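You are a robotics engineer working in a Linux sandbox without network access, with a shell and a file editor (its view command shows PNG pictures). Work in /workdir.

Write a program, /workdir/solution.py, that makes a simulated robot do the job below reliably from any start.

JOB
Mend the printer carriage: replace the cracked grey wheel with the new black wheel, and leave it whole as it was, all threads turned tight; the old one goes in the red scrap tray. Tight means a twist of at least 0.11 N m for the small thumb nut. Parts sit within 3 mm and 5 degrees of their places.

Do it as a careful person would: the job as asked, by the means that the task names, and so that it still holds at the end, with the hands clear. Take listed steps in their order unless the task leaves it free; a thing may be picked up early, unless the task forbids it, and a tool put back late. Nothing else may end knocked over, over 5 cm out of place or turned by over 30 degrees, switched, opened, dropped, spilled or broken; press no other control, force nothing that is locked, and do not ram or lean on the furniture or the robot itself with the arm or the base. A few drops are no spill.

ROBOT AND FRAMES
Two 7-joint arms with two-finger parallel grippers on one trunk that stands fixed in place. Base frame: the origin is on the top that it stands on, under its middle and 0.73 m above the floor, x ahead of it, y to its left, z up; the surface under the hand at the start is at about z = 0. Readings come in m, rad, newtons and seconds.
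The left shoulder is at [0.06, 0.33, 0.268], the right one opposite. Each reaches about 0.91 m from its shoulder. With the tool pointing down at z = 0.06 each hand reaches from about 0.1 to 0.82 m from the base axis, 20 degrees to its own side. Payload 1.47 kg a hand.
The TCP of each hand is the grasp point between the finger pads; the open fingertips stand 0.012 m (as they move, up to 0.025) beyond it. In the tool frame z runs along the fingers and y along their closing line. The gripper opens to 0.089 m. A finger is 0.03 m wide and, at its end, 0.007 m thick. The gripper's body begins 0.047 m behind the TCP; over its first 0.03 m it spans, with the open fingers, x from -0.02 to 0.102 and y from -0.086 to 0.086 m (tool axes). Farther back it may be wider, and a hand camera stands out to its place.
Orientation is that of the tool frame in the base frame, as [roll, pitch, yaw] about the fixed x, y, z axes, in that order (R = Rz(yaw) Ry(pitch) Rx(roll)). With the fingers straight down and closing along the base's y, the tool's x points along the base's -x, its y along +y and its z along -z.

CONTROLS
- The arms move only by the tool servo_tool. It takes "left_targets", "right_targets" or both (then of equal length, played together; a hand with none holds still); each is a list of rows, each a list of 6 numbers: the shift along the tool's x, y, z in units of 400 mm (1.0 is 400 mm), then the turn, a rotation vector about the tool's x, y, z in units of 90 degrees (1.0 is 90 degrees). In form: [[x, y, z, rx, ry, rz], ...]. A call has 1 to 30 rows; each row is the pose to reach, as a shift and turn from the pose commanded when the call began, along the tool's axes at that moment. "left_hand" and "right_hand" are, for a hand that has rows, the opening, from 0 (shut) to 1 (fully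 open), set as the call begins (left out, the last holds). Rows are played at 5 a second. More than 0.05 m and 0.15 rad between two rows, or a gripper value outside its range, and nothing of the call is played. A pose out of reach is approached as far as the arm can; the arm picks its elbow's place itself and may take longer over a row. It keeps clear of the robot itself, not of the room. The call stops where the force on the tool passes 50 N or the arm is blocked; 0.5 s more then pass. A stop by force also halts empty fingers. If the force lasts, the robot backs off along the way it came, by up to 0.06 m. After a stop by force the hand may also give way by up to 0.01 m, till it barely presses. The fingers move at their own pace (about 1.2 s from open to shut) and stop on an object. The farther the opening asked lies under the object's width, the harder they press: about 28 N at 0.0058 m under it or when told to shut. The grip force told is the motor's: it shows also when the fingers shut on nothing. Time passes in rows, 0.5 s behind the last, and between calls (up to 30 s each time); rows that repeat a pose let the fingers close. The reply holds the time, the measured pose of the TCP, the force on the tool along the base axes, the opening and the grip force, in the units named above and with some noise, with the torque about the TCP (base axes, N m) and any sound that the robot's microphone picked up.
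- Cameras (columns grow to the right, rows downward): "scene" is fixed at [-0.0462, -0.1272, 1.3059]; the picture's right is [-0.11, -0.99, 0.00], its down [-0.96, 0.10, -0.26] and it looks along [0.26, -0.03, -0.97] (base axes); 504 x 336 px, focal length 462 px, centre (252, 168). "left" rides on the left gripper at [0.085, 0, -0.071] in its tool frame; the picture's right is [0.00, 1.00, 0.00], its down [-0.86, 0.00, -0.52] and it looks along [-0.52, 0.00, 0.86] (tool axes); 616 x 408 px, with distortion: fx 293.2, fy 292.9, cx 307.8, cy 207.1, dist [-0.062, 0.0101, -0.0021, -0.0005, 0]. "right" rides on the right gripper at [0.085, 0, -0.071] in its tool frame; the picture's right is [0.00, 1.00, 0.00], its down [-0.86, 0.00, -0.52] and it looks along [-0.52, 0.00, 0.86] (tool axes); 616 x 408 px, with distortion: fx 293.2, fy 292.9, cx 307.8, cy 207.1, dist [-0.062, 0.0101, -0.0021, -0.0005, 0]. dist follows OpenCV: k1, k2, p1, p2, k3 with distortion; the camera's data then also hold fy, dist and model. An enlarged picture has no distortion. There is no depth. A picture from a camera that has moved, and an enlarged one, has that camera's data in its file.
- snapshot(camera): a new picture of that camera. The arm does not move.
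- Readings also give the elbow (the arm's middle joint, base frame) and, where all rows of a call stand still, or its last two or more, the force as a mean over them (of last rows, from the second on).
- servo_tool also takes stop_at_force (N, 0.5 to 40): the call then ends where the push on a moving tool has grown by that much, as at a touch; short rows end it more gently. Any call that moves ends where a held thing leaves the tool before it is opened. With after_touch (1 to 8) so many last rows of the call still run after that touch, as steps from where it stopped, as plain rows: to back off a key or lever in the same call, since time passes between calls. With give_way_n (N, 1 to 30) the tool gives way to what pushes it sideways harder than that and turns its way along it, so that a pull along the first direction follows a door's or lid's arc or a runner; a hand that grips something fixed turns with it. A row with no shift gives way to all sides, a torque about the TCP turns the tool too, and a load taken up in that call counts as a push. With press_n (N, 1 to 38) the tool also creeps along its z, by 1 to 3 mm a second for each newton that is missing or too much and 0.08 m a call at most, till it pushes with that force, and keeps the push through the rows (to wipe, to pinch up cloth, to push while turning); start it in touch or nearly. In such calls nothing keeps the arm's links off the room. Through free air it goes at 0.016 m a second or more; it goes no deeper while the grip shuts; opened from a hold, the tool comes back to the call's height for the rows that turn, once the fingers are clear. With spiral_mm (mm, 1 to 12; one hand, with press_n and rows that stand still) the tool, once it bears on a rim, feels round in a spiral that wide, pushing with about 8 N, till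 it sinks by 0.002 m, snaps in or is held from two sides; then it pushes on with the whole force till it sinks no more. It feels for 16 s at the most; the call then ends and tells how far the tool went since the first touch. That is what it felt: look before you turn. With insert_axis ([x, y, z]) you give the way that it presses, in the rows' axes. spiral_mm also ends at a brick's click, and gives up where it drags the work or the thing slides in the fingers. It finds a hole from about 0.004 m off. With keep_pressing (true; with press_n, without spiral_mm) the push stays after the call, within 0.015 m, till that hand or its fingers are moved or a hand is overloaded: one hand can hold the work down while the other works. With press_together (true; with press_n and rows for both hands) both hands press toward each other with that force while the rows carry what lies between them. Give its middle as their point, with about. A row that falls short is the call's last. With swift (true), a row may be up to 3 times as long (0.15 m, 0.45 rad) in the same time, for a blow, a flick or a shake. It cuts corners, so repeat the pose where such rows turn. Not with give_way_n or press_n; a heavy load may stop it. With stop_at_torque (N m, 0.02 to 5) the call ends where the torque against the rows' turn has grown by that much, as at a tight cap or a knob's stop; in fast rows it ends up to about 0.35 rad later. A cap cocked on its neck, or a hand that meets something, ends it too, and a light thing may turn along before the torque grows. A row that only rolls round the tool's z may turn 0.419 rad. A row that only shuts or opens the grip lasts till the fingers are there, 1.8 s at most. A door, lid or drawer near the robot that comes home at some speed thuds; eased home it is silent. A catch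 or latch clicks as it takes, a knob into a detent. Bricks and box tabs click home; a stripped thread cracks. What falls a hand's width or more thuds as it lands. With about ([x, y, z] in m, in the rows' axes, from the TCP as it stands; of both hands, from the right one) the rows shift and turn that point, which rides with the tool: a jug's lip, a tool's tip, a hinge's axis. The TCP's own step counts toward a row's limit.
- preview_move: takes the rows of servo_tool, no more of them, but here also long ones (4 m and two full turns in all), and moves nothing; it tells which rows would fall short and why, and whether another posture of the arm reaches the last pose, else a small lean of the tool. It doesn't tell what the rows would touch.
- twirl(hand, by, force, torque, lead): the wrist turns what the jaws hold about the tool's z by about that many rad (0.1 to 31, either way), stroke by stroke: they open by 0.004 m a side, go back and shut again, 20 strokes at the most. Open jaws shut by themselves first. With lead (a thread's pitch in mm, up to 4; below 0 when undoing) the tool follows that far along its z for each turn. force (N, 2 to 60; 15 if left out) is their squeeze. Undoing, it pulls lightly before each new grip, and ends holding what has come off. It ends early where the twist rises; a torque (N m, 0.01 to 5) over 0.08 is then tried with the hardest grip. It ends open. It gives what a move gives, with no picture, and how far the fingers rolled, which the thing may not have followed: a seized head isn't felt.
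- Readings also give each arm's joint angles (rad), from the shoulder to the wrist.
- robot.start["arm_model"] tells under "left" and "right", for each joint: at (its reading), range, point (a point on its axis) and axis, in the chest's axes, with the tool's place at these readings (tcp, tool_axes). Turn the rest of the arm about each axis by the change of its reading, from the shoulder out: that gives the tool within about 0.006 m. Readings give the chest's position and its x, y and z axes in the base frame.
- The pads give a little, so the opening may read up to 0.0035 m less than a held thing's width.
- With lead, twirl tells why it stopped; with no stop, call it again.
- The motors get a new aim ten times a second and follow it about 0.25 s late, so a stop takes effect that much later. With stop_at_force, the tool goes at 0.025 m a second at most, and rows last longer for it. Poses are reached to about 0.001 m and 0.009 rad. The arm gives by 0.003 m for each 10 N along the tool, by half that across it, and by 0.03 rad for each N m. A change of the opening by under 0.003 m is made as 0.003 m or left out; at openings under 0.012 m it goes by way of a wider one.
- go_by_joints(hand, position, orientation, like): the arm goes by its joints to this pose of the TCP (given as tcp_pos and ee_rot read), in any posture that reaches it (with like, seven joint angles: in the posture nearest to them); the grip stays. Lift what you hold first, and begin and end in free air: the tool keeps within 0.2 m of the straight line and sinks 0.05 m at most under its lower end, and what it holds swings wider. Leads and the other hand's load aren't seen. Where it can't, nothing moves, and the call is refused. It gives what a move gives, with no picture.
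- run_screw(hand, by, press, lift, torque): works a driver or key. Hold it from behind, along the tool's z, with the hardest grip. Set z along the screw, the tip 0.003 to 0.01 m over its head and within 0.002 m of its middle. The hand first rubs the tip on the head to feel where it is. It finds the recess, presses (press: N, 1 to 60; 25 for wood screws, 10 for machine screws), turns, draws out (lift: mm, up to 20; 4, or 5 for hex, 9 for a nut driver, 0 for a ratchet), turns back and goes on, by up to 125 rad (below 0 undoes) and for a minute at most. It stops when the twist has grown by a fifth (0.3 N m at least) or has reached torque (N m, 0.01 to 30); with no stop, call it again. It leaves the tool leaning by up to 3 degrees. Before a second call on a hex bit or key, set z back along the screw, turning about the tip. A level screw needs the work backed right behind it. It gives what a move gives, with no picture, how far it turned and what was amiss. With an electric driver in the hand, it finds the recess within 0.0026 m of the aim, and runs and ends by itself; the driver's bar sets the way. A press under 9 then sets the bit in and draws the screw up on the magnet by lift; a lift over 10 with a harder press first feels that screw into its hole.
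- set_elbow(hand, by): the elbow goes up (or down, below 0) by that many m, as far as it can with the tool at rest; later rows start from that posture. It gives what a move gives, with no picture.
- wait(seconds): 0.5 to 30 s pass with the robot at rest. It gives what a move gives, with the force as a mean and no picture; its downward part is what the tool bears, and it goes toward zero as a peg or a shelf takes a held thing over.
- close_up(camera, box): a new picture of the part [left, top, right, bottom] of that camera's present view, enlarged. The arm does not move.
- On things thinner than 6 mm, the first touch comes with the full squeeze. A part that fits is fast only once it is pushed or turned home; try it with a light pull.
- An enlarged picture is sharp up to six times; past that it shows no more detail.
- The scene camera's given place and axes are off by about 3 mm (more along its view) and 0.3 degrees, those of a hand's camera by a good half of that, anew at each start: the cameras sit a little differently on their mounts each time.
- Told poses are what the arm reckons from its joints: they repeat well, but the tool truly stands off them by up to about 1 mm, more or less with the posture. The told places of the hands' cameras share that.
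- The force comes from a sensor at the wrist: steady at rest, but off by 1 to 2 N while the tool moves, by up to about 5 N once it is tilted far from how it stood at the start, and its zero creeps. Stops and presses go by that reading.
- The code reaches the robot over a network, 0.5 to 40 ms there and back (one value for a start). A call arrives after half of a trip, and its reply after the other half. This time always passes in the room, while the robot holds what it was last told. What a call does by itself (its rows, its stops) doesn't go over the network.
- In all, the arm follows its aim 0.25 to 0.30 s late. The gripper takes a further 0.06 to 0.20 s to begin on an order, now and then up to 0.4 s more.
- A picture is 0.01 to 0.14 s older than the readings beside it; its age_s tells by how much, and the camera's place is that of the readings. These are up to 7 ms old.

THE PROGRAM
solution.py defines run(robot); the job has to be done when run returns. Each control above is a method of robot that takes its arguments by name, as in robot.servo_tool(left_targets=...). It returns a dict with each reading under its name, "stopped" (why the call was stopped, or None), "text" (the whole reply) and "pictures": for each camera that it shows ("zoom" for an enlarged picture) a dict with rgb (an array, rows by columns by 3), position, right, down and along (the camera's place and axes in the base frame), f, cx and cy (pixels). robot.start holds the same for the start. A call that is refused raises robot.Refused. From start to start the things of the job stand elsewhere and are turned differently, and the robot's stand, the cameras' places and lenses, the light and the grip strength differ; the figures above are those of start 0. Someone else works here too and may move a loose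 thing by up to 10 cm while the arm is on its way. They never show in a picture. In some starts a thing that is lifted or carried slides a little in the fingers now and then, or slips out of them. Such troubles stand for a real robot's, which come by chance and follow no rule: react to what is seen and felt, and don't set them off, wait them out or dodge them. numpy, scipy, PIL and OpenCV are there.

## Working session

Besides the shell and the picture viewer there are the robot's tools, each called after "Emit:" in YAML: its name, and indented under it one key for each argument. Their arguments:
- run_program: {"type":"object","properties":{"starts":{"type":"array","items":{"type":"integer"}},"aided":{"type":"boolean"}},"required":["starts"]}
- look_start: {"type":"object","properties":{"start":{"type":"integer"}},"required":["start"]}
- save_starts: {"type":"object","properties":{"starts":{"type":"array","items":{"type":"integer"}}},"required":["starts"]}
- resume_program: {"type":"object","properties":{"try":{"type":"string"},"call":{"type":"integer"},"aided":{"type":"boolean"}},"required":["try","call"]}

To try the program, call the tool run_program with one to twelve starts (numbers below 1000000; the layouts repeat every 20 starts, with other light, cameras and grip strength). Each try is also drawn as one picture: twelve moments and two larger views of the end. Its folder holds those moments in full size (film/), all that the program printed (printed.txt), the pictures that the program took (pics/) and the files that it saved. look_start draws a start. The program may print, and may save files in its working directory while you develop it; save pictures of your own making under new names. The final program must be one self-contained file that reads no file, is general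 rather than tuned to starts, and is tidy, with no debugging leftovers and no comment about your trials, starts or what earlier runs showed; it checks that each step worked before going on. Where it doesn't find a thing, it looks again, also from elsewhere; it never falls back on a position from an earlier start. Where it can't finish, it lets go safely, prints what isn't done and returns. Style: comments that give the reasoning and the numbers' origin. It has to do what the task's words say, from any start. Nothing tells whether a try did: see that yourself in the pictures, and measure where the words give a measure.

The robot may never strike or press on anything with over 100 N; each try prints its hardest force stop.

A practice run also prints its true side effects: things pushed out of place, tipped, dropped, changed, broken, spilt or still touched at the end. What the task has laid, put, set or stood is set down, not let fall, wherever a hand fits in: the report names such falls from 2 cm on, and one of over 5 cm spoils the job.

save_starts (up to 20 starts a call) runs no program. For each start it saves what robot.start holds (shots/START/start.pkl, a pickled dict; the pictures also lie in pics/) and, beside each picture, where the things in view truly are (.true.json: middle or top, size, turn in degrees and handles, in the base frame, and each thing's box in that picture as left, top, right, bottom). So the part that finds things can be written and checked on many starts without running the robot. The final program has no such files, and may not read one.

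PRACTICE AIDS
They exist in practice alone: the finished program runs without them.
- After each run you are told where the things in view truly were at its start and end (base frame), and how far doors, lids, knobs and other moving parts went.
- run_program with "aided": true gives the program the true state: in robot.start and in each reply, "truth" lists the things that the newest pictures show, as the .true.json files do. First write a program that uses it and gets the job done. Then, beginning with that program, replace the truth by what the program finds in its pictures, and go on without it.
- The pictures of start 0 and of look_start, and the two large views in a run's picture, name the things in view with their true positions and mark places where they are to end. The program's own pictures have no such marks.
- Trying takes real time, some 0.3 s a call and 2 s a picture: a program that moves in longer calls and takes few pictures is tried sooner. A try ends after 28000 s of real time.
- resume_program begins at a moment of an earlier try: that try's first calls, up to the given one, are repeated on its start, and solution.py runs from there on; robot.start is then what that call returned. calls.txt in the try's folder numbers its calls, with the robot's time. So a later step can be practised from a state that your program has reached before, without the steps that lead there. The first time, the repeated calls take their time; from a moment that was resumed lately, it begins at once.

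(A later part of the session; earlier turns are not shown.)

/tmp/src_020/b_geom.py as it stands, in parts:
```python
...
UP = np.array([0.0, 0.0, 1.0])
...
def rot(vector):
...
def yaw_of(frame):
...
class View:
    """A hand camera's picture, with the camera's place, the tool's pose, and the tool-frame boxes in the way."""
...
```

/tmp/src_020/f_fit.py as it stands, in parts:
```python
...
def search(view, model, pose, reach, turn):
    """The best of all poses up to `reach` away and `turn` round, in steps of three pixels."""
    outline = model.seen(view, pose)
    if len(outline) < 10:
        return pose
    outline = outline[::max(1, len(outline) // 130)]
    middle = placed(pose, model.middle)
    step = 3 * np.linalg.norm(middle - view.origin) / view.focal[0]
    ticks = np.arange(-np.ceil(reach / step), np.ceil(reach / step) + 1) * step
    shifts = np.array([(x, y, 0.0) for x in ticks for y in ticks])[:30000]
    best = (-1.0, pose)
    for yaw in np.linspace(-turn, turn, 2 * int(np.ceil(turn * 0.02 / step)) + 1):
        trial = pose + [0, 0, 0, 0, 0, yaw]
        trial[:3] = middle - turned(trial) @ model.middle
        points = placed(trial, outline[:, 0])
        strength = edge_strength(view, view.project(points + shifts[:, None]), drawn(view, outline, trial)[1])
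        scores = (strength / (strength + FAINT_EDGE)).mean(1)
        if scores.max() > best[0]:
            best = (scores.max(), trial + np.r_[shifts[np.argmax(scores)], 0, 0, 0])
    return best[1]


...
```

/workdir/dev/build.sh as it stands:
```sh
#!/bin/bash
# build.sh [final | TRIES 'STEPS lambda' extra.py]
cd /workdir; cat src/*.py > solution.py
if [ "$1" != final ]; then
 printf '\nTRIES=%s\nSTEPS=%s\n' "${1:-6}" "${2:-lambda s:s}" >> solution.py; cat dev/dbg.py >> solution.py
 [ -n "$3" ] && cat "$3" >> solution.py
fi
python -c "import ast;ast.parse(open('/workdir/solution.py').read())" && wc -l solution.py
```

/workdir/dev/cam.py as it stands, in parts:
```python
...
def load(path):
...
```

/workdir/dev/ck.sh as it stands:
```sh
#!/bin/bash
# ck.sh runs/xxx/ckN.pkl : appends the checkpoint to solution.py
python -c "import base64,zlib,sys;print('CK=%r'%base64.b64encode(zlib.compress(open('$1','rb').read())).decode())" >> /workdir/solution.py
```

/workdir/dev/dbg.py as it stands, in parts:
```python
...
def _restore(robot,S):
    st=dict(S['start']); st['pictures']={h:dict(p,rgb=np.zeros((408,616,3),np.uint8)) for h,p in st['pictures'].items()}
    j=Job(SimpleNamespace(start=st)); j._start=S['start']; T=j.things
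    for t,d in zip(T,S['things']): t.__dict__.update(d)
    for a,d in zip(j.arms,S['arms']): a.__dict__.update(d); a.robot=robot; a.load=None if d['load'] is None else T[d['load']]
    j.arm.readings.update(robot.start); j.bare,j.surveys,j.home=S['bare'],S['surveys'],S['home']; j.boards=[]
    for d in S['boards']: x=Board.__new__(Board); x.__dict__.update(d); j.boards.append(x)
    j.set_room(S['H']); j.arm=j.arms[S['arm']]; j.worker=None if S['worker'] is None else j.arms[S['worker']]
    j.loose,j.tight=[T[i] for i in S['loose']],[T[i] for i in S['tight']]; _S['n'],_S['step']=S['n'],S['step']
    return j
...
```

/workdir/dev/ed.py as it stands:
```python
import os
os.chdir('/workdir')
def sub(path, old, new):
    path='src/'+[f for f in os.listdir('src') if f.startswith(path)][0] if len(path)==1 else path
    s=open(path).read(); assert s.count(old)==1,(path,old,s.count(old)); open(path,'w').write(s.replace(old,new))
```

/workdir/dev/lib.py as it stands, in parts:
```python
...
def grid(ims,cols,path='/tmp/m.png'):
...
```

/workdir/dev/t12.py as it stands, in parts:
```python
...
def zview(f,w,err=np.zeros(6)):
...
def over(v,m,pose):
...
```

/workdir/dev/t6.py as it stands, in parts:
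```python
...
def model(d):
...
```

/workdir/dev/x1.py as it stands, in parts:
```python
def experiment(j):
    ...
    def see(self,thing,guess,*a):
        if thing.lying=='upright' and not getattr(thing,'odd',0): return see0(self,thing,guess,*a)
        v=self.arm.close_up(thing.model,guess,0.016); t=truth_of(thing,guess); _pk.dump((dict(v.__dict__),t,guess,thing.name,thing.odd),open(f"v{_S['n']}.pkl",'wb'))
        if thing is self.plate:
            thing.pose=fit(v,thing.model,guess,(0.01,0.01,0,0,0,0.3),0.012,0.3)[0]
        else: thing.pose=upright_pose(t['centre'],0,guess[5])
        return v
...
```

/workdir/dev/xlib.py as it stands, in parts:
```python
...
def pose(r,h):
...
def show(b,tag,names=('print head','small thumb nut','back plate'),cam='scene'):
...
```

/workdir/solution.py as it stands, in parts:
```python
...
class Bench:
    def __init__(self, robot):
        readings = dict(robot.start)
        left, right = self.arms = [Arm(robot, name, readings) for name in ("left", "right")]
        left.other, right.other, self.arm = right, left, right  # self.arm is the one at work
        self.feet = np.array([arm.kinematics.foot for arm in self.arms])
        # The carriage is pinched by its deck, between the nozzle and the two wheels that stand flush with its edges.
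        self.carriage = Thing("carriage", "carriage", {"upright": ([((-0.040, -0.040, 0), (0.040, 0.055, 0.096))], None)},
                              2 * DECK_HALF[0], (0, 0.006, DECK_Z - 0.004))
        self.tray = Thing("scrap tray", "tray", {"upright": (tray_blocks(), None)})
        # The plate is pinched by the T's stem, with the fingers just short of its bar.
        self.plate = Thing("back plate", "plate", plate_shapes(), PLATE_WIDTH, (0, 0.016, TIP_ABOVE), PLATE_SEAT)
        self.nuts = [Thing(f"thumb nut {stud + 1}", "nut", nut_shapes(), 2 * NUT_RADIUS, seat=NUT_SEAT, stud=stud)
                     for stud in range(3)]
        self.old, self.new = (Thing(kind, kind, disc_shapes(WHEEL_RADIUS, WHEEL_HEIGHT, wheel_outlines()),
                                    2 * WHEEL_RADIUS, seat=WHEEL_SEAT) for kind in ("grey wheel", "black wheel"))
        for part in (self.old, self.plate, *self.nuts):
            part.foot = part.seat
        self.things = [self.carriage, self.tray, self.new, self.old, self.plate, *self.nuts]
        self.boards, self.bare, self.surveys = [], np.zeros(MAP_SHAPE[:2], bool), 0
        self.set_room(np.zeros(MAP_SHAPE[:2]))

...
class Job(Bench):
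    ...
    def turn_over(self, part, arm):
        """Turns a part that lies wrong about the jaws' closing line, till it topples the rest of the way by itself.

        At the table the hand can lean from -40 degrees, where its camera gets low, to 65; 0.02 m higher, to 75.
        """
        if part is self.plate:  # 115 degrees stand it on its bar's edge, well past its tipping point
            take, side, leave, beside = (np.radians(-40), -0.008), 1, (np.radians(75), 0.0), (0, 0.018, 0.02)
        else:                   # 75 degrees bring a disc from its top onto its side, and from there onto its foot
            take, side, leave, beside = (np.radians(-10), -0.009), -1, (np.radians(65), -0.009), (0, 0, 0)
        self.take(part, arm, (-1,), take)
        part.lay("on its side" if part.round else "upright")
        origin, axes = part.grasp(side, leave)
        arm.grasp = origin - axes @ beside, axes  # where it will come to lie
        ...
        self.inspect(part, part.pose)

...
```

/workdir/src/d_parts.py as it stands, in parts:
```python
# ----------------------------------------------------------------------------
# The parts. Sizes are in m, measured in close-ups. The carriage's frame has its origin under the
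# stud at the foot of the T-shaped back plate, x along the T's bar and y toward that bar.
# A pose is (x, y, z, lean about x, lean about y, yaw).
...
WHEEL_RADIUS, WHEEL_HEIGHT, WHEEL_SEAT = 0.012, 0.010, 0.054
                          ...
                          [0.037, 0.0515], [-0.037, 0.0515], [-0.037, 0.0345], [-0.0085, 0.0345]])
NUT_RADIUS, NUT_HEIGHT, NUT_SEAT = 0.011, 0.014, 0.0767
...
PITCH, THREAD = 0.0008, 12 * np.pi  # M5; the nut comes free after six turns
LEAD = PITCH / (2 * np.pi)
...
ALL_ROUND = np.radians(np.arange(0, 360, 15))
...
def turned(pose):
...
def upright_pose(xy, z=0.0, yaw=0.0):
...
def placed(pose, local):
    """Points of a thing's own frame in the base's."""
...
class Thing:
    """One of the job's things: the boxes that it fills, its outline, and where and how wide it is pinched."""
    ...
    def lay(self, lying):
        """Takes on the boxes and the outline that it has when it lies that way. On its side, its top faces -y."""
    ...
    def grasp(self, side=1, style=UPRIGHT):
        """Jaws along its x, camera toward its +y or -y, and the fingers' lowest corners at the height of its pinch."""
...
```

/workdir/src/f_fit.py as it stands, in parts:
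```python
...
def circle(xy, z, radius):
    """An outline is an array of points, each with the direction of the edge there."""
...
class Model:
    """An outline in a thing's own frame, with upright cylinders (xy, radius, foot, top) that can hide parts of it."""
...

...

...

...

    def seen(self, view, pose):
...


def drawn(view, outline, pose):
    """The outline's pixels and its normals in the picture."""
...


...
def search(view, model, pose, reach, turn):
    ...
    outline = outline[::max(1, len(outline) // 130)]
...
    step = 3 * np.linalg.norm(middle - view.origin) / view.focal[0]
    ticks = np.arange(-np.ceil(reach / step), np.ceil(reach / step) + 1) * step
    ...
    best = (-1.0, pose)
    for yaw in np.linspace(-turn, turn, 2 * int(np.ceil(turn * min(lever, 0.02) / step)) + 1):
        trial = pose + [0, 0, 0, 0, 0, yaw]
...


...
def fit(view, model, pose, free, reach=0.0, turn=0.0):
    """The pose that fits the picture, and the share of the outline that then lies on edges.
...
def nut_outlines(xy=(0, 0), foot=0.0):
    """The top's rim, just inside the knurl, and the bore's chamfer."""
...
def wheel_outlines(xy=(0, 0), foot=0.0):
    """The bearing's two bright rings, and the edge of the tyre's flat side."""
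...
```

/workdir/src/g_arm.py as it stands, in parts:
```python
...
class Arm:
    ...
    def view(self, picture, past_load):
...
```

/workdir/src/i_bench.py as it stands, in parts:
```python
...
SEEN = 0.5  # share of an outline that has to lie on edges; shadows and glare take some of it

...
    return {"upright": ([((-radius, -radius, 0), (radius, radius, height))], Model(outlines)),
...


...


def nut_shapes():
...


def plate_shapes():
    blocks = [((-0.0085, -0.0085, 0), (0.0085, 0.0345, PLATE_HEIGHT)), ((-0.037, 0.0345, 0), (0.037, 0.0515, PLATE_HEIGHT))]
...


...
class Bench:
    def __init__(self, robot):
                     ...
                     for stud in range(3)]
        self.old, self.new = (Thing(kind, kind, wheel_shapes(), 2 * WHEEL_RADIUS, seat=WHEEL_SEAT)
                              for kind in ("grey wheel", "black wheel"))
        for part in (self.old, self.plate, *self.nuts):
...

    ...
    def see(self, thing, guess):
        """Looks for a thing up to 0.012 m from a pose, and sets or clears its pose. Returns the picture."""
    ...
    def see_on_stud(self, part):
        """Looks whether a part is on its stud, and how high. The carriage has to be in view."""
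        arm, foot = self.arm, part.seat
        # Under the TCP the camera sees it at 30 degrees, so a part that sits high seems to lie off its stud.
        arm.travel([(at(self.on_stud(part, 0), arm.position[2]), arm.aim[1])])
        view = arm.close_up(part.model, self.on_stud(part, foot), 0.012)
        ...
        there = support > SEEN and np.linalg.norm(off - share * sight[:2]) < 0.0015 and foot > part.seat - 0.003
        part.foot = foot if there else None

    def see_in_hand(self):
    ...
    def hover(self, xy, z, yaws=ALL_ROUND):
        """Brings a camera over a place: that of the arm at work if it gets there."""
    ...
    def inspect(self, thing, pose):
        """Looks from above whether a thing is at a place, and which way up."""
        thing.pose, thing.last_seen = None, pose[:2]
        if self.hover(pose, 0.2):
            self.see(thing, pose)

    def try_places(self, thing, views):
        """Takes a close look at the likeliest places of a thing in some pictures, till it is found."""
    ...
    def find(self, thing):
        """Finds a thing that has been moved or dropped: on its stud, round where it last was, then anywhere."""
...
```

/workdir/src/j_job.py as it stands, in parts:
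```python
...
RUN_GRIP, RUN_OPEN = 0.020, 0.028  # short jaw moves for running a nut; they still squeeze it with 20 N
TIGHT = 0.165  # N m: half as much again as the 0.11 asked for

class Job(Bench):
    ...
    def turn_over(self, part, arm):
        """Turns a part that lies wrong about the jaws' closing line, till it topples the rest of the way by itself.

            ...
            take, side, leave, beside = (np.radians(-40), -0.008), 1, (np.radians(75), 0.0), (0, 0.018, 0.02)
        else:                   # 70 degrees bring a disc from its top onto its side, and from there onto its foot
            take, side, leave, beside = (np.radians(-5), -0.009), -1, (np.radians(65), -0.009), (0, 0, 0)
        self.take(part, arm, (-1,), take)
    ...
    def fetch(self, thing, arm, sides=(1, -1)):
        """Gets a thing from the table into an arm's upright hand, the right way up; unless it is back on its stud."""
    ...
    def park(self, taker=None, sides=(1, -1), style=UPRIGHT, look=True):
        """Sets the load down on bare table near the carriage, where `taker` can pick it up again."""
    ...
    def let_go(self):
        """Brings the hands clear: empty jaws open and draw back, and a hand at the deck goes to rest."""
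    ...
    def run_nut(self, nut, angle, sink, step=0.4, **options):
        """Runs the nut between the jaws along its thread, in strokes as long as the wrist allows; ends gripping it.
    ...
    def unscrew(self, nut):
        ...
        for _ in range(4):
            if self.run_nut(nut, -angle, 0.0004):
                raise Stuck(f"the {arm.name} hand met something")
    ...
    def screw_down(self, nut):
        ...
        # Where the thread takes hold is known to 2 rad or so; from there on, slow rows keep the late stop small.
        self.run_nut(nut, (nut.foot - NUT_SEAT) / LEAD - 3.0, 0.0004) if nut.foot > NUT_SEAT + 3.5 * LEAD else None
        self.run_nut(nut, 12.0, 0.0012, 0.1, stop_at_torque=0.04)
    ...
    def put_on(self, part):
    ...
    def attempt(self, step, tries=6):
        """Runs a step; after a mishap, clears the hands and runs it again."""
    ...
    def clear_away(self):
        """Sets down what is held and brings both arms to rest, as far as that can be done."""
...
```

View /tmp/a.png

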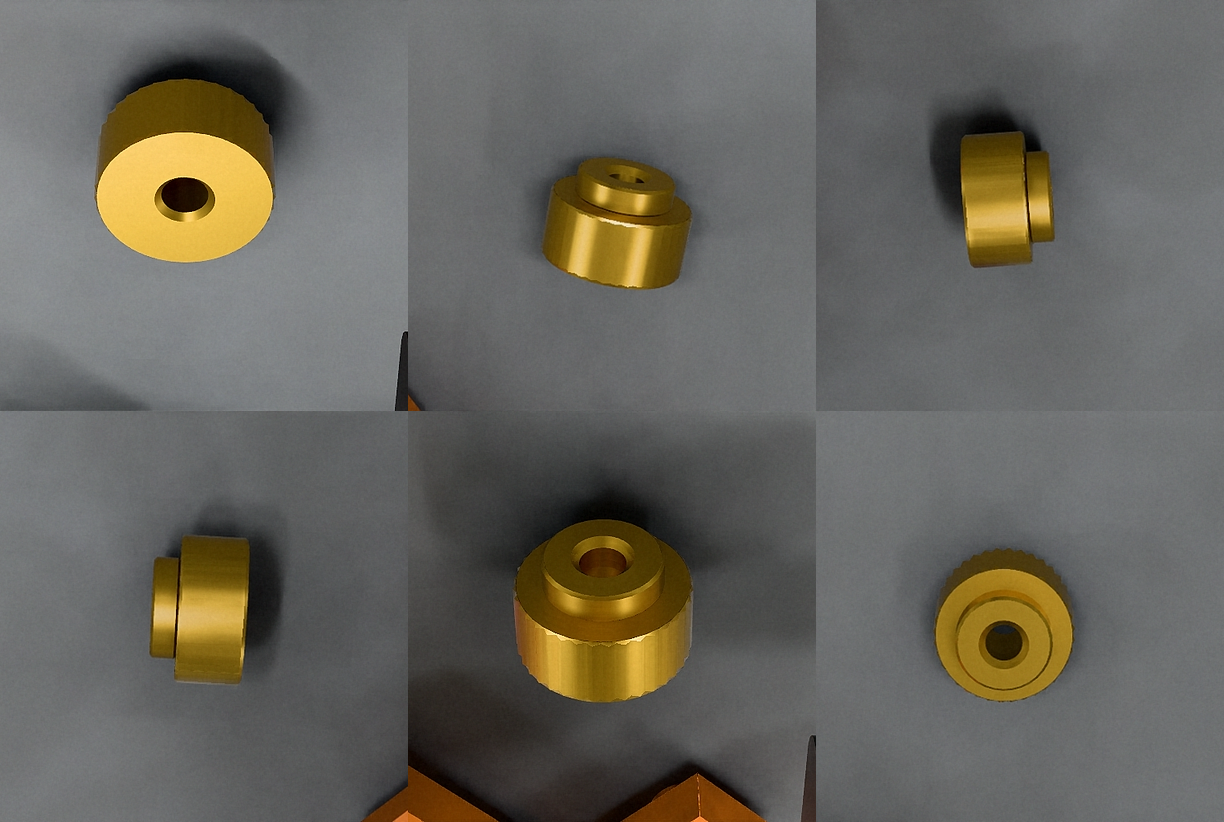

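```bash
cd /workdir; grep -c SideModel src/f_fit.py; cat > /tmp/e6.py <<'E'
exec(open('/workdir/dev/ed.py').read())
sub('f','''def drawn(view, outline, pose):''','''class SideModel(Model):
    """A round part on its side, as barrels (radius, from y, to y). Their flanks and the near halves of their rims show."""

    def __init__(self, barrels):
        self.barrels, self.axis = barrels, barrels[0][0] * UP
        super().__init__(self.facing(UP))

    def facing(self, eye):
        turn, outlines = rot([0, np.arctan2(eye[0], eye[2]), 0]) @ rot([-np.pi / 2, 0, 0]), []
        for radius, first, last in self.barrels:  # drawn round z, with the eye toward -y
            rims = np.concatenate([circle((0, 0), end, radius - 0.0003) for end in (first, last)])
            flanks = [((x, 0, z), UP) for x in (-radius, radius) for z in np.arange(first + 0.001, last - 0.0005, 0.001)]
            outlines += [rims[rims[:, 0, 1] < -0.2 * radius], np.array(flanks)]
        return [outline @ turn.T + [self.axis, np.zeros(3)] for outline in outlines]

    def seen(self, view, pose):
        return Model(self.facing((view.origin - pose[:3]) @ turned(pose) - self.axis)).seen(view, pose)


def drawn(view, outline, pose):''')
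sub('f','2 * int(np.ceil(turn * 0.02 / step)) + 1','2 * int(np.ceil(turn * min(lever, 0.02) / step)) + 1')
sub('f','''    middle = placed(pose, model.middle)
    step =''','''    middle, lever = placed(pose, model.middle), np.abs(outline[:, 0] - model.middle).max()
    step =''')
sub('d','''NUT_RADIUS, NUT_HEIGHT, NUT_SEAT = 0.011, 0.014, 0.0767
''','''NUT_RADIUS, NUT_HEIGHT, NUT_SEAT = 0.011, 0.014, 0.0767
BOSS_RADIUS, BOSS_HEIGHT = 0.0075, 0.004  # the nut stands on this
''')
s=open('src/i_bench.py').read()
a=s.index('def disc_shapes'); b=s.index('def plate_shapes')
s=s[:a]+'''def disc_shapes(radius, height, outlines, barrels):
    """The boxes and the outline of a nut or a wheel, for the ways that it can lie."""
    return {"upright": ([((-radius, -radius, 0), (radius, radius, height))], Model(outlines)),
            "on its side": ([((-radius, -height / 2, 0), (radius, height / 2, 2 * radius))], SideModel(barrels))}


def wheel_shapes():
    return disc_shapes(WHEEL_RADIUS, WHEEL_HEIGHT, wheel_outlines(), [(WHEEL_RADIUS, -0.003, 0.003)])


def nut_shapes():
    half, shoulder = NUT_HEIGHT / 2, NUT_HEIGHT - BOSS_HEIGHT
    shapes = disc_shapes(NUT_RADIUS, NUT_HEIGHT, nut_outlines(),
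                         [(NUT_RADIUS, -half, shoulder - half), (BOSS_RADIUS, shoulder - half, half)])
    underside = [circle((0, 0), z, radius) for z, radius in ((shoulder, 0.0107), (NUT_HEIGHT, 0.0071), (NUT_HEIGHT, 0.00365))]
    return {**shapes, "upside down": (shapes["upright"][0], Model(underside))}


'''+s[b:]
open('src/i_bench.py','w').write(s)
sub('i','''Thing(kind, kind, disc_shapes(WHEEL_RADIUS, WHEEL_HEIGHT, wheel_outlines()),
                                    2 * WHEEL_RADIUS, seat=WHEEL_SEAT) for kind in ("grey wheel", "black wheel"))''','''Thing(kind, kind, wheel_shapes(), 2 * WHEEL_RADIUS, seat=WHEEL_SEAT)
                              for kind in ("grey wheel", "black wheel"))''')
sub('j','''# 75 degrees bring a disc from its top onto its side, and from there onto its foot
            take, side, leave, beside = (np.radians(-10), -0.009)''','''# 70 degrees bring a disc from its top onto its side, and from there onto its foot
            take, side, leave, beside = (np.radians(-5), -0.009)''')
E
python /tmp/e6.py; cat > dev/t17.py <<'E'
exec(open('/workdir/dev/t12.py').read().split("if __name__")[0])
def pv(f):
    d,t,g,name,odd=pickle.load(open(f,'rb')); v=View.__new__(View); v.__dict__.update(d); return v,t,g,name,odd
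def allways(v,shapes,g):
    out=[]
    for ly,(b,m) in shapes.items():
        t=time.time()
        if ly=='on its side': r=max((fit(v,m,np.r_[g[:5],y],(0.01,0.01,0,0,0,0.3),0.008,0.26) for y in ALL_ROUND[::2]),key=lambda x:x[1])
        else: r=fit(v,m,g,(0.01,0.01,0,0,0,0 if len(b)==1 else .3),0.012,0 if len(b)==1 else .3)
        out.append((r[1],ly,r[0],m,time.time()-t))
    return out
if __name__=='__main__':
    ims=[]; V=[pv(f) for f in sorted(glob.glob('runs/022_start34/v*.pkl'))]
    V.append((zview('runs/022_start34/pics/396_zoom.png',0.089),{},upright_pose((0.2,0.08)),'nut','top'))
    for v,t,g,name,odd in V:
        o=allways(v,nut_shapes(),g); b=max(o,key=lambda x:x[0]); print(odd,t.get('centre'),[(x[1],round(x[0],2),round(x[4],1)) for x in o],b[2][[0,1,5]])
        ims.append(over(v,b[3],b[2])[:,104:512])
    grid(ims,3,'/tmp/a.png')
E
python dev/t17.py
```

```text
0
upright [0.28, -0.058, 0.007] [('upright', 1.0, 0.1), ('on its side', 0.39, 11.1), ('upside down', 0.31, 0.1)] [ 0.28  -0.06  -2.878]
side rev [0.222, 0.062, 0.011] [('upright', 0.34, 0.1), ('on its side', 0.7, 4.6), ('upside down', 0.31, 0.1)] [0.222 0.061 1.578]
side rev [0.222, 0.062, 0.011] [('upright', 0.3, 0.1), ('on its side', 0.91, 3.2), ('upside down', 0.36, 0.1)] [0.222 0.062 1.59 ]
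side rev [0.222, 0.062, 0.011] [('upright', 0.3, 0.1), ('on its side', 0.94, 3.7), ('upside down', 0.29, 0.1)] [0.223 0.061 1.59 ]
side rev [0.222, 0.062, 0.011] [('upright', 0.51, 0.1), ('on its side', 0.88, 9.0), ('upside down', 0.35, 0.2)] [0.222 0.062 1.587]
top None [('upright', 0.49, 0.1), ('on its side', 0.36, 4.3), ('upside down', 0.96, 0.1)] [0.204 0.079 0.   ]
```

View /tmp/a.png

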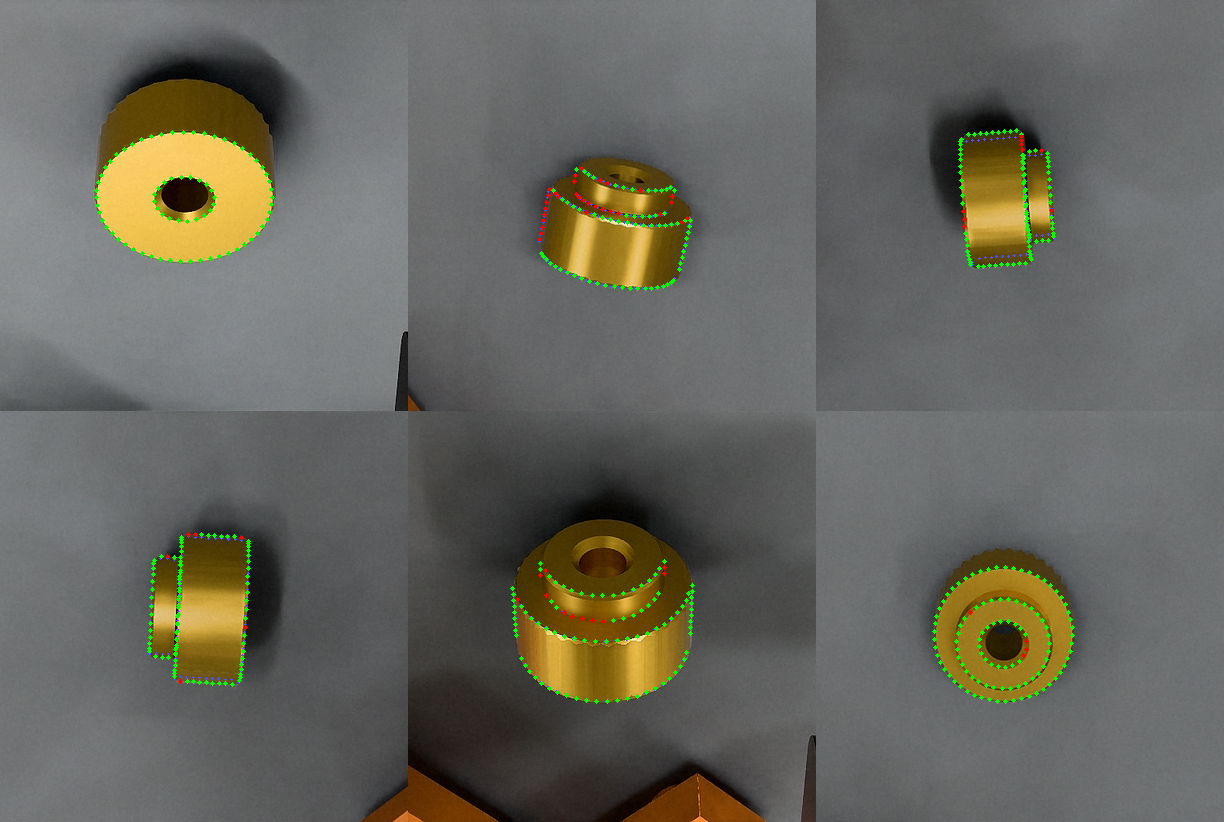

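```bash
cd /workdir; cat > /tmp/e7.py <<'E'
exec(open('/workdir/dev/ed.py').read())
sub('i','''        if self.hover(pose, 0.2):
            self.see(thing, pose)

''','''        if not self.hover(pose, 0.2):
            return
        if len(thing.shapes) == 1:
            self.see(thing, pose)
            return
        view, fits = self.arm.close_up(thing.shapes["upright"][1], pose, 0.016), []
        for lying in sorted(thing.shapes, reverse=True):  # the side comes last: it takes long, and is seldom needed
            thing.lay(lying)
            turn, yaws = 0.0 if thing.round else 0.3, [pose[5]]
            if lying == "on its side":
                yaws = ALL_ROUND[::2] if max(fits)[0] < 0.8 else []
            for yaw in yaws:
                found, support = fit(view, thing.model, np.r_[pose[:5], yaw], (0.01, 0.01, 0, 0, 0, turn), 0.012, turn)
                fits.append((support - 0.1 * (lying == "on its side"), lying, tuple(found)))  # of many tries, one fits by chance
        support, lying, found = max(fits)
        thing.lay(lying)
        thing.pose = np.array(found) if support > SEEN else None

''')
sub('i','''        part.foot = foot if there else None
''','''        part.foot = foot if there else None
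''')
sub('i','''        arm, foot = self.arm, part.seat
''','''        arm, foot = self.arm, part.seat
        part.lay("upright")
''')
sub('j','''TIGHT = 0.165''','''RUN_SINK = 0.0004
TIGHT = 0.165''')
sub('j','self.run_nut(nut, -angle, 0.0004)','self.run_nut(nut, -angle, RUN_SINK)')
sub('j','/ LEAD - 3.0, 0.0004)','/ LEAD - 3.0, RUN_SINK)')
E
python /tmp/e7.py; cat > dev/x2.py <<'E'

def experiment(j):
    global RUN_SINK
    def tell(tag,key):
        print(tag,_S['n'],[(t['centre'],t['yaw'],t['tilt']) for t in j.arm.readings.get('truth',[]) if key in t['name']][:3])
    cu=Arm.close_up
    def close_up(self,m,pose,*a,**k):
        v=cu(self,m,pose,*a,**k)
        if _S.get('keep'): _pk.dump((dict(v.__dict__),{},pose,'',_S['keep']),open(f"v{_S['n']}.pkl",'wb'))
        return v
    Arm.close_up=close_up
    def looks(part,pose):
        y=yaw_of(j.arm.frame)
        for k in (1.3,-1.3):
            if j.hover(pose,0.2,y+k+np.array([0,.2,-.2])): j.arm.close_up(part.model,pose,0.016)
    def guard(f):
        try: f()
        except Stuck as e: print('stuck',e); j.clear_away()
    A=j.arm
    def nut():
        n=j.nuts[0]; keep=dict(n.shapes)
        n.shapes['upside down']=keep['upright']; n.lay('upside down')
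        n.shapes['on its side']=(keep['on its side'][0],SideModel([(r,-b,-a) for r,a,b in keep['on its side'][1].barrels]))
        j.turn_over(n,A); print(n.lying,n.pose); j.turn_over(n,A); n.shapes.update(keep); j.inspect(n,n.pose if n.pose is not None else upright_pose(n.last_seen)); print(n.lying,n.pose)
        n.pose=None; j.fetch(n,A); tell('nut held','nut'); j.park(); print('parked',n.pose)
    def plate():
        p=j.plate; p.lay('upside down'); _S['keep']='plate top'; j.turn_over(p,A); tell('plate','back plate'); print(p.lying,p.pose); j.find(p); looks(p,p.pose)
        p.lay('upside down'); j.turn_over(p,A); _S['keep']='plate up'; tell('plate','back plate'); print(p.lying,p.pose); j.find(p); looks(p,p.pose); p.lay('upright')
    def wheel():
        w=j.new; w.shapes['upside down']=w.shapes['upright']; w.lay('upside down'); del w.shapes['upside down']; _S['keep']='wheel'
        j.turn_over(w,A); tell('wheel','black wheel'); print(w.lying,w.pose); looks(w,w.pose if w.pose is not None else upright_pose(w.last_seen)); j.fetch(w,A); j.park()
    for f in (nut,plate,wheel): guard(f); _S['keep']=None
    try:
        j.attempt(lambda:j.put_on(j.plate)); print('carriage',j.carriage.pose[[0,1,5]])
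        for n,s in zip(j.nuts,(0.002,0.002,0.003)):
            RUN_SINK=s; j.attempt(lambda:j.put_on(n)); print('sink',s,'carriage',j.carriage.pose[[0,1,5]])
    except Stuck as e: print('stuck',e)
E
dev/build.sh 2 'lambda s:s' dev/x2.py; dev/ck.sh runs/020_start34/ck297.pkl
```

```text
2269 solution.py
```

Emit:
resume_program:
  try: "020_start34"
  call: 297
  aided: true

```text
start 34: the program ran to its end; ended at 762 s after 103 calls; force stops 0; side effects: none; picture: runs/023_start34/film.png
truly, at the start (base frame, m): print head middle [0.135, -0.117, 0.044], turned -90.0 degrees; black wheel middle [0.331, -0.233, 0.005], turned 70.0 degrees; black wheel middle [0.167, -0.089, 0.059], turned -90.0 degrees; back plate middle [0.146, -0.117, 0.07], turned -90.0 degrees; small thumb nut middle [0.124, -0.117, 0.084], turned -90.0 degrees; small thumb nut middle [0.167, -0.089, 0.084], turned -90.0 degrees; small thumb nut middle [0.167, -0.145, 0.084], turned -90.0 degrees; cracked grey wheel middle [0.124, -0.117, 0.059], turned -90.0 degrees; red scrap tray top [0.369, -0.141, 0.004], turned -97.0 degrees; leaflet middle [0.559, -0.252, 0.133], turned -94.0 degrees; red scrap tray middle [0.369, -0.141, 0.012], turned -97.0 degrees; resin bishop middle [0.445, 0.17, 0.028], turned 180.0 degrees; resin pawn middle [0.37, 0.17, 0.022], turned 180.0 degrees; brown flat box left back ear middle [0.395, -0.688, 0.002], turned to 0.0 degrees (shut 90.0, open 0.0); brown flat box left side middle [0.283, -0.688, 0.002], turned to 0.0 degrees (shut 90.0, open 0.0); resin rook middle [0.425, 0.245, 0.025], turned 180.0 degrees
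truly, at the end (base frame, m): print head middle [0.192, -0.127, 0.044], turned -60.0 degrees; black wheel middle [0.302, -0.257, 0.005], turned -106.0 degrees; spacer middle [0.206, -0.087, 0.05], turned -60.0 degrees; black wheel middle [0.206, -0.087, 0.059], turned -60.0 degrees; spacer middle [0.234, -0.135, 0.05], turned -60.0 degrees; black wheel middle [0.234, -0.135, 0.059], turned -60.0 degrees; back plate middle [0.321, -0.026, 0.006], turned -75.0 degrees; small thumb nut middle [0.314, -0.15, 0.007], turned -16.0 degrees; small thumb nut middle [0.26, -0.199, 0.007], turned 35.0 degrees; small thumb nut middle [0.2, -0.019, 0.007], turned 67.0 degrees; cracked grey wheel middle [0.182, -0.132, 0.059], turned -60.0 degrees; red scrap tray top [0.377, -0.146, 0.004], turned -99.0 degrees; red scrap tray middle [0.377, -0.146, 0.012], turned -99.0 degrees; leaflet middle [0.559, -0.252, 0.133], turned -94.0 degrees; mold base middle [0.37, 0.43, 0.049], turned -90.0 degrees; top frame middle [0.23, 0.43, 0.016], turned -90.0 degrees
truly, parts that move: brown flat box left back ear turns from 90 (shut) to 0 (open) degrees: 0 at the start, 0 to 0 on the way, 0 at the end; brown flat box left side turns from 90 (shut) to 0 (open) degrees: 0 at the start, 0 to 0 on the way, 0 at the end
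stuck the thumb nut 1 slipped out of the fingers
stuck the fingers didn't shut on the back plate
wheel 364 [([0.203, 0.058, 0.005], -46.0, 0), ([0.206, -0.087, 0.059], -60.0, 0), ([0.234, -0.135, 0.059], -60.0, 0)]
upright None
elf,step,tries); _S['step']=_S.get('step',0)+1; return r
    ~~~~~^^^^^^
  File "solution.py", line 2199, in _save
    st={k:v for k,v in j.arm.robot.start.items() if k not in('pictures','truth')}; st['pictures']=getattr(j,'_pics',None) or {h:dict(j.arm.robot.start['pictures'][h],rgb=None) for h in('left','right')}
                                                                                                                                     ~~~~~~~~~~~~~~~~~~~~~~~~~~~~~^^^
KeyError: 'left'

calls 400 clock 761.9 real 197
```

```bash
cd /workdir; grep -vE " travel |~ (True|False)" runs/023_start34/log.txt | sed 's/|J.*//; s/the commanded pose.*//' | cut -c1-190 | awk 'NR>8' | grep -vE "> (see|approach|come_down|find|let_go) " | head -95
```

```text
301 560 7|      @ clos r he 192,-127,44/-60 wh 331,-233,5/70 wh 206,-87,59/-60 wh 234,-135,59/-60 pl 279,41,6/-45 nu 280,-58,7/-24 nu 260,-199,7/35 nu 200,-19,7/67 GW 182,-132,59/-60 tr 369,
301 560 7|      fit 280.5,-59.9,-0.2 -164.9 d 0.3,0.0,0.0,0.0,0.0,0.0 s 1.00
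301 560 7|     = ([ 0.2883 -0.052   0.029 ], <yaw 45 z [-0.06 -0.06 -1.  ]>)
302 561 7|      # se r force=8 n=1 P 290.8,-50.2,88.3 45 F 0.2,0.3,-1.1 T 0.0 w 0.0345  
303 562 8|      # se r force=8 n=1 P 290.5,-50.0,64.5 45 F 0.2,0.4,-0.9 T 0.0 w 0.0345  
304 564 10|     # se r force=8 n=2 P 288.1,-51.7,32.7 45 F 0.5,0.3,-1.1 T -0.01 w 0.0345  
305 565 10|     # se r force=8 n=1 P 288.3,-52.0,29.2 45 F 0.5,0.2,-1.0 T 0.0 w 0.0345  
305 565 10|    > grab  thumb nut 1 [ 0.2805 -0.0599 -0.0002  0.      0.     -2.8782]
306 567 12|     # se r hand=0.18 n=1 P 288.4,-52.1,29.2 45 F 0.3,0.4,-1.0 T 0.01 w 0.0219  
307 568 14|    # se r n=2 P 290.4,-49.8,69.0 45 F 0.1,0.6,-1.3 T -0.01 w 0.0219  
307 568 14|  > park  right (-1) (-0.0873, -0.0090)
308 575 26|    # se r n=3 P 290.5,-49.8,144.9 45 F 0.1,0.2,-1.5 T 0.0 w 0.0147 heard: thud stopped in row 3 (right hand): the held thing left the tool; 
308 575 26|    !! the thumb nut 1 slipped out of the fingers
308 575 26| ~ jump right <10>
309 577 28|  # go r  P 291.4,-49.1,200.2 45 F 0.4,0.8,-0.7 T 0.0 w 0.0147  
310 579 29|  # go r  P 329.6,-490.7,360.0 -90 F 0.4,0.4,-1.0 T 0.0 w 0.0147  
310 579 29| > turn_over  back plate right
310 579 29|  > take  back plate right (-1) (-0.6981, -0.0080)
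310 579 29|   > pick_up  back plate
310 579 29|      ~ jump right <1>
311 583 31|       # go r  P 270.2,28.6,359.8 45 F 0.4,0.5,-1.0 T -0.01 w 0.0147  
312 585 33|      # se r hand=0.326 n=1 P 268.8,29.0,359.6 45 F 0.3,0.5,-1.2 T 0.0 w 0.0288  
313 596 40|      # se r force=8 hand=0.326 n=8 P 269.3,29.3,88.5 45 F 0.1,0.5,-1.2 T 0.0 w 0.0288  
314 596 40|      @ clos r he 192,-127,44/-60 wh 331,-233,5/70 wh 206,-87,59/-60 wh 234,-135,59/-60 pl 279,41,6/-45 nu 314,-150,7/-16 nu 260,-199,7/35 nu 200,-19,7/67 GW 182,-132,59/-60 tr 37
314 596 42|      fit 264.6,24.6,0.4 -44.8 d -0.6,-0.2,0.0,0.0,0.0,-0.4 s 0.95
314 596 42|     = ([0.2688 0.0288 0.0284], <yaw 45 z [ 0.  0. -1.]>)
315 598 43|      # se r force=8 n=1 P 269.3,29.3,88.5 45 F 0.4,0.4,-1.3 T 0.0 w 0.0288  
316 600 44|      # se r force=8 n=1 P 268.7,28.9,63.2 45 F 0.5,0.4,-1.1 T 0.0 w 0.0288  
317 602 45|     # se r force=8 n=2 P 268.7,29.4,32.6 45 F 0.5,0.5,-1.0 T 0.01 w 0.0288  
318 603 45|     # se r force=8 n=1 P 268.6,29.3,28.0 45 F 0.4,0.2,-1.0 T 0.01 w 0.0288  
318 603 45|    > grab  back plate [ 0.2646  0.0246  0.0004  0.      0.     -0.7826]
319 604 47|     # se r hand=0.124 n=1 P 268.6,29.4,28.2 45 F 0.4,0.4,-1.1 T 0.01 w 0.0171  
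320 606 48|    # se r n=2 P 268.9,28.5,68.7 45 F 0.4,0.5,-1.3 T 0.01 w 0.0171  
320 606 48|   > park  right (-1) (-0.6981, -0.0080)
321 607 50|     # se r n=3 P 268.9,28.1,144.7 45 F 0.8,0.3,-1.7 T 0.01 w 0.0171  
322 608 52|     # se r n=5 P 285.4,15.9,145.4 15 F 0.5,0.3,-1.4 T 0.0 w 0.0171  
323 612 56|     # se r force=8 n=3 P 285.4,15.8,62.2 15 F 0.5,0.2,-1.4 T 0.02 w 0.0168  
323 612 56|    > set_down  [ 0.2792  0.0143  0.0344  0.0033  0.004  -1.3106] 0.0000 True
323 612 56|     > see_in_hand 
324 612 56|      @ clos r he 192,-127,44/-60 wh 331,-233,5/70 wh 206,-87,59/-60 wh 234,-135,59/-60 pl 301,20,40/-75 nu 314,-150,7/-16 nu 260,-199,7/35 nu 200,-19,7/67 GW 182,-132,59/-60 tr 3
324 612 56|      fit 280.4,13.2,34.5 -74.7 d 1.1,-1.1,0.1,2.1,1.8,6.5 s 0.88
324 612 56|      = True
325 614 58|     # se r force=6 n=2 P 284.7,16.7,31.7 15 F 0.3,0.5,-1.3 T 0.01 w 0.0168  
326 616 60|     # se r force=4.0 n=14 P 284.4,16.8,28.3 15 F 0.5,0.3,-0.7 T 0.01 w 0.0168 stopped in row 7 (right hand): the force on the tool changed by as much as was asked; 
327 617 61|     # se r hand=0.326 n=1 P 284.4,16.8,28.2 15 F 0.5,0.4,-1.2 T 0.01 w 0.0291  
328 618 62|     # se r n=2 P 284.2,17.2,68.3 15 F 0.2,1.0,-1.0 T 0.02 w 0.0291  
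328 618 62|   > pick_up  back plate (-1) ((-0.6981, -0.0080))
329 620 63|      # se r hand=0.326 n=3 P 284.6,17.4,145.3 15 F 0.5,0.5,-1.4 T 0.02 w 0.0291  
330 624 65|      # se r hand=0.326 n=20 P 245.3,5.5,145.0 155 F -0.2,0.5,0.1 T -0.03 w 0.0291  
331 626 66|      # se r hand=0.326 n=5 P 236.1,2.0,145.1 -164 F -0.2,0.3,1.4 T -0.03 w 0.0291  
332 629 68|      # se r force=8 hand=0.326 n=2 P 236.2,2.8,78.0 -165 F -0.1,0.4,1.5 T -0.04 w 0.0291  
333 629 69|      @ clos r he 192,-127,44/-60 wh 331,-233,5/70 wh 206,-87,59/-60 wh 234,-135,59/-60 pl 300,21,6/-75 nu 314,-150,7/-16 nu 260,-199,7/35 nu 200,-19,7/67 GW 182,-132,59/-60 tr 37
333 629 71|      fit 276.6,13.7,0.6 -74.6 d -2.9,-0.3,0.0,0.0,0.0,2.4 s 0.79
333 629 71|     = ([0.2706 0.0121 0.0324], <yaw -165 z [ 0.62  0.17 -0.77]>)
334 632 73|      # se r force=8 n=1 P 249.3,6.0,77.7 -165 F -0.1,0.4,1.5 T -0.05 w 0.0291  
335 634 74|      # se r force=8 n=1 P 249.2,6.3,59.6 -165 F -0.3,0.4,1.4 T -0.06 w 0.0291  
336 635 75|     # se r force=8 n=2 P 268.0,11.5,35.8 -165 F -0.3,0.3,1.3 T -0.03 w 0.0291  
337 636 76|     # se r force=8 n=1 P 270.4,12.0,32.4 -165 F 0.1,0.3,1.7 T -0.02 w 0.0291  
337 636 76|    > grab  back plate [ 0.2766  0.0137  0.0006  0.      0.     -1.3016]
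338 637 76|     # se r hand=0.124 n=1 P 270.4,12.1,32.3 -165 F -0.1,0.3,1.6 T -0.02 w 0.0111  
338 637 76|     !! the fingers didn't shut on the back plate
339 638 77|  # se r hand=0.382 n=1 P 270.4,12.1,32.3 -165 F -0.1,0.4,1.6 T -0.03 w 0.0345  
340 639 77|  # se r n=1 P 257.9,8.2,47.2 -165 F 0.1,1.0,1.8 T -0.09 w 0.0345  
341 640 78|  # se r n=4 P 257.4,7.7,144.9 -165 F -0.3,0.1,1.3 T -0.02 w 0.0345  
341 640 78| ~ jump right <10>
342 643 81|  # go r  P 257.7,7.5,200.2 -165 F -0.1,0.4,1.4 T -0.06 w 0.0345  
343 647 83|  # go r  P 329.8,-490.5,359.9 -90 F 0.5,0.7,-1.3 T 0.0 w 0.0345  
343 647 83| > turn_over  black wheel right
343 647 83|  > take  black wheel right (-1) (-0.0873, -0.0090)
343 647 84|   > pick_up  black wheel (-1) ((-0.0873, -0.0090))
343 647 84|      ~ jump right <1>
344 649 85|       # go r  P 342.0,-244.9,359.9 -45 F 0.5,0.8,-1.0 T 0.01 w 0.0345  
345 650 86|      # se r hand=0.404 n=1 P 342.8,-245.7,359.7 -45 F 0.9,0.6,-1.6 T 0.02 w 0.0345  
346 661 92|      # se r force=8 hand=0.404 n=8 P 342.4,-245.6,88.7 -45 F 0.7,0.6,-1.3 T 0.03 w 0.0345  
347 661 93|      @ clos r he 192,-127,44/-60 wh 331,-233,5/70 wh 206,-87,59/-60 wh 234,-135,59/-60 pl 321,-26,6/-75 nu 314,-150,7/-16 nu 260,-199,7/35 nu 200,-19,7/67 GW 182,-132,59/-60 tr 3
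347 661 93|      fit 330.8,-234.2,0.0 0.0 d -0.5,-0.2,0.0,0.0,0.0,0.0 s 0.98
347 661 93|     = ([ 0.3387 -0.2421  0.0292], <yaw -45 z [-0.06  0.06 -1.  ]>)
348 662 94|      # se r force=8 n=1 P 341.4,-243.6,88.8 -45 F 0.7,0.6,-1.2 T 0.03 w 0.0345  
349 664 95|      # se r force=8 n=1 P 340.7,-244.7,64.2 -45 F 0.9,0.6,-1.4 T 0.02 w 0.0345  
350 665 96|     # se r force=8 n=2 P 338.7,-242.1,33.0 -45 F 0.7,0.9,-1.0 T 0.02 w 0.0345  
351 666 96|     # se r force=8 n=1 P 339.2,-242.1,29.4 -45 F 0.6,0.4,-1.3 T 0.02 w 0.0345  
351 666 96|    > grab  black wheel [ 0.3308 -0.2342  0.      0.      0.      0.    ]
352 668 97|     # se r hand=0.202 n=1 P 339.2,-242.1,29.5 -45 F 0.8,0.5,-1.1 T 0.02 w 0.024  
353 669 98|    # se r n=2 P 340.2,-244.0,69.8 -45 F 1.0,0.5,-1.7 T 0.02 w 0.024  
353 669 98|  > park  right (-1) (-0.0873, -0.0090)
354 672 104|    # se r n=3 P 340.1,-243.9,145.3 -45 F 0.4,0.1,-2.1 T 0.01 w 0.0237  
355 677 109|    # se r n=20 P 277.7,-53.6,145.5 93 F 2.1,0.3,-2.9 T 0.07 w 0.0237  
356 680 113|    # se r n=12 P 239.1,60.7,145.6 -180 F 2.4,0.2,-2.5 T 0.04 w 0.0237  
357 684 118|    # se r force=8 n=3 P 239.2,59.6,61.6 -180 F 2.2,0.1,-2.3 T 0.04 w 0.0237  
357 684 118|   > set_down  [ 0.2204  0.0597  0.0344  0.0015 -0.0025 -1.5736] 0.0000 False
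358 685 120|    # se r force=6 n=1 P 239.7,59.6,41.8 180 F 2.3,0.1,-2.2 T 0.05 w 0.0237  
359 688 123|    # se r force=4.0 n=20 P 239.5,59.5,31.8 180 F 2.1,-0.4,-1.8 T 0.01 w 0.0237 stopped in row 12 (right hand): the force on the tool changed by as much as was asked; 
360 689 124|    # se r hand=0.404 n=1 P 239.5,59.4,31.8 180 F 2.2,0.0,-2.4 T 0.01 w 0.036  
361 690 125|    # se r n=2 P 275.4,59.1,48.5 180 F 2.3,0.5,-2.1 T 0.08 w 0.036  
361 690 125|  > inspect  black wheel [ 0.2207  0.0596  0.0015  0.      0.     -1.5738]
```

```bash
cd /workdir; grep " @ " runs/023_start34/log.txt | awk '{printf "%s:", $1; for(i=1;i<=NF;i++) if($i=="tr"){printf "%s ", $(i+1); break}}'; echo; grep -vE " travel |~ (True|False)" runs/023_start34/log.txt | sed 's/|J.*//; s/the commanded pose.*//' | cut -c1-170 | awk '$1>=362 && $1<=400' | grep -E "@|fit|!!|> (find|insp|try|take|park|survey)|heard" | cut -c1-130 | awk '!/ fit /{n=0} / fit /{n++} n<3' | head -50
```

```text
301:369,-141,4/-97 314:377,-146,4/-99 324:377,-146,4/-99 333:377,-146,4/-99 347:377,-146,4/-99 364:377,-146,4/-99 367:377,-146,4/-99 370:377,-146,4/-99 373:377,-146,4/-99 376:377,-146,4/-99 378:377,-146,4/-99 380:377,-146,4/-99 383:377,-146,4/-99 386:377,-146,4/-99 396:377,-146,4/-99 
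364 694 129|   @ clos r he 192,-127,44/-60 wh 203,58,5/-46 wh 206,-87,59/-60 wh 234,-135,59/-60 pl 321,-26,6/-75 nu 314,-150,7/-16
364 694 129|   fit 208.1,57.0,1.5 -90.2 d -12.7,-2.6,-0.0,0.0,0.0,0.0 s 0.25
364 694 129|   fit 208.7,60.2,1.5 -10.1 d -12.0,0.7,0.0,0.0,0.0,-176.6 s 0.26
367 710 145| @ clos r he 192,-127,44/-60 wh 203,58,5/-46 wh 206,-87,59/-60 wh 234,-135,59/-60 pl 321,-26,6/-75 nu 314,-150,7/-16 n
370 716 150| @ clos r he 192,-127,44/-60 wh 203,58,5/-46 wh 206,-87,59/-60 wh 234,-135,59/-60 pl 321,-26,6/-75 nu 314,-150,7/-16 n
370 716 150|  > find  black wheel
373 719 153|     @ clos r he 192,-127,44/-60 wh 203,58,5/-46 wh 206,-87,59/-60 wh 234,-135,59/-60 pl 321,-26,6/-75 nu 314,-150,7/-
373 719 153|     fit 182.2,-133.5,-0.1 -59.8 d 0.0,-0.8,-0.0,0.0,0.0,3.1 s 0.84
373 719 153|     fit 182.2,-133.5,-0.1 -59.8 d 0.0,-0.8,-0.0,0.0,0.0,3.1 s 0.84
376 724 158|   @ snap r he 192,-127,44/-60 wh 203,58,5/-46 wh 206,-87,59/-60 wh 234,-135,59/-60 pl 321,-26,6/-75 nu 314,-150,7/-16
378 726 161|   @ snap r he 192,-127,44/-60 wh 203,58,5/-46 wh 206,-87,59/-60 wh 234,-135,59/-60 pl 321,-26,6/-75 nu 314,-150,7/-16
380 730 164|   @ snap r he 192,-127,44/-60 wh 203,58,5/-46 wh 206,-87,59/-60 wh 234,-135,59/-60 pl 321,-26,6/-75 nu 314,-150,7/-16
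380 730 164|   > try_places  black wheel <3>
380 730 164|    > inspect  black wheel [0.203 0.057 0.    0.    0.    0.   ]
383 733 167|     @ clos r he 192,-127,44/-60 wh 203,58,5/-46 wh 206,-87,59/-60 wh 234,-135,59/-60 pl 321,-26,6/-75 nu 314,-150,7/-
383 733 167|     fit 203.3,56.2,0.0 0.0 d 0.3,-0.8,0.0,0.0,0.0,0.0 s 1.00
383 733 167|  > take  black wheel right (1, -1) (0.0000, 0.0000)
386 740 172|      @ clos r he 192,-127,44/-60 wh 203,58,5/-46 wh 206,-87,59/-60 wh 234,-135,59/-60 pl 321,-26,6/-75 nu 314,-150,7/
386 740 172|      fit 203.1,56.5,0.0 0.0 d -0.2,0.3,0.0,0.0,0.0,0.0 s 1.00
392 748 179| > park 
396 756 191|    @ clos r he 192,-127,44/-60 wh 301,-259,40/-106 wh 206,-87,59/-60 wh 234,-135,59/-60 pl 321,-26,6/-75 nu 314,-150,
396 756 191|    fit 301.1,-260.7,35.3 -60.1 d 0.8,-1.3,0.8,-1.2,7.3,0.0 s 0.98
```

```bash
cd /workdir; python - <<'E'
exec(open('/workdir/dev/ed.py').read())
sub('dev/dbg.py',"j._start=S['start'];","j._start=S['start']; j._pics=S['start']['pictures'];")
s=open('dev/x2.py').read()
a=s.index('    def nut():'); b=s.index('    for f in (nut')
s=s[:a]+'''    def redo(f):
        for k in range(3):
            try: return f()
            except Stuck as e: print('mishap',e); j.let_go()
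    def nut():
        n=j.nuts[0]; keep=dict(n.shapes)
        n.shapes['upside down']=keep['upright']; n.shapes['upright']=keep['upside down']; n.lay('upside down')
        n.shapes['on its side']=(keep['on its side'][0],SideModel([(r,-b,-a) for r,a,b in keep['on its side'][1].barrels]))
        redo(lambda:j.fetch(n,A) if 0 else flip(n)); n.shapes.update(keep); j.inspect(n,n.pose); print(n.lying,n.pose); tell('nut','nut')
        n.pose=None; redo(lambda:j.fetch(n,A)); tell('nut held','nut'); j.park(); print('parked',n.pose)
    def flip(n):
        for k in range(4):
            j.find(n); print(' lying',n.lying)
            if n.lying=='upright': return
            j.turn_over(n,A)
    def plate():
        p=j.plate
        for tag in ('plate top','plate up'):
            def go(): j.find(p); p.lay('upside down'); j.turn_over(p,A)
            redo(go); _S['keep']=tag; tell('plate','back plate'); print(p.lying,p.pose); j.find(p); looks(p,p.pose); _S['keep']=None
        p.lay('upright')
    def wheel():
        w=j.new
        def go():
            j.find(w); j.take(w,A,(-1,),(np.radians(-25),-0.006)); w.lay('on its side'); A.grasp=w.grasp(-1,(np.radians(65),-0.009)); j.park(look=False)
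        redo(go); _S['keep']='wheel'; g=w.pose; j.inspect(w,g); tell('wheel','black wheel'); print(w.lying,w.pose); looks(w,g); _S['keep']=None
        w.pose=None; redo(lambda:j.fetch(w,A)); j.park()
'''+s[b:]
open('dev/x2.py','w').write(s)
E
dev/build.sh 3 'lambda s:s' dev/x2.py; dev/ck.sh runs/020_start34/ck297.pkl
```

```text
2284 solution.py
```

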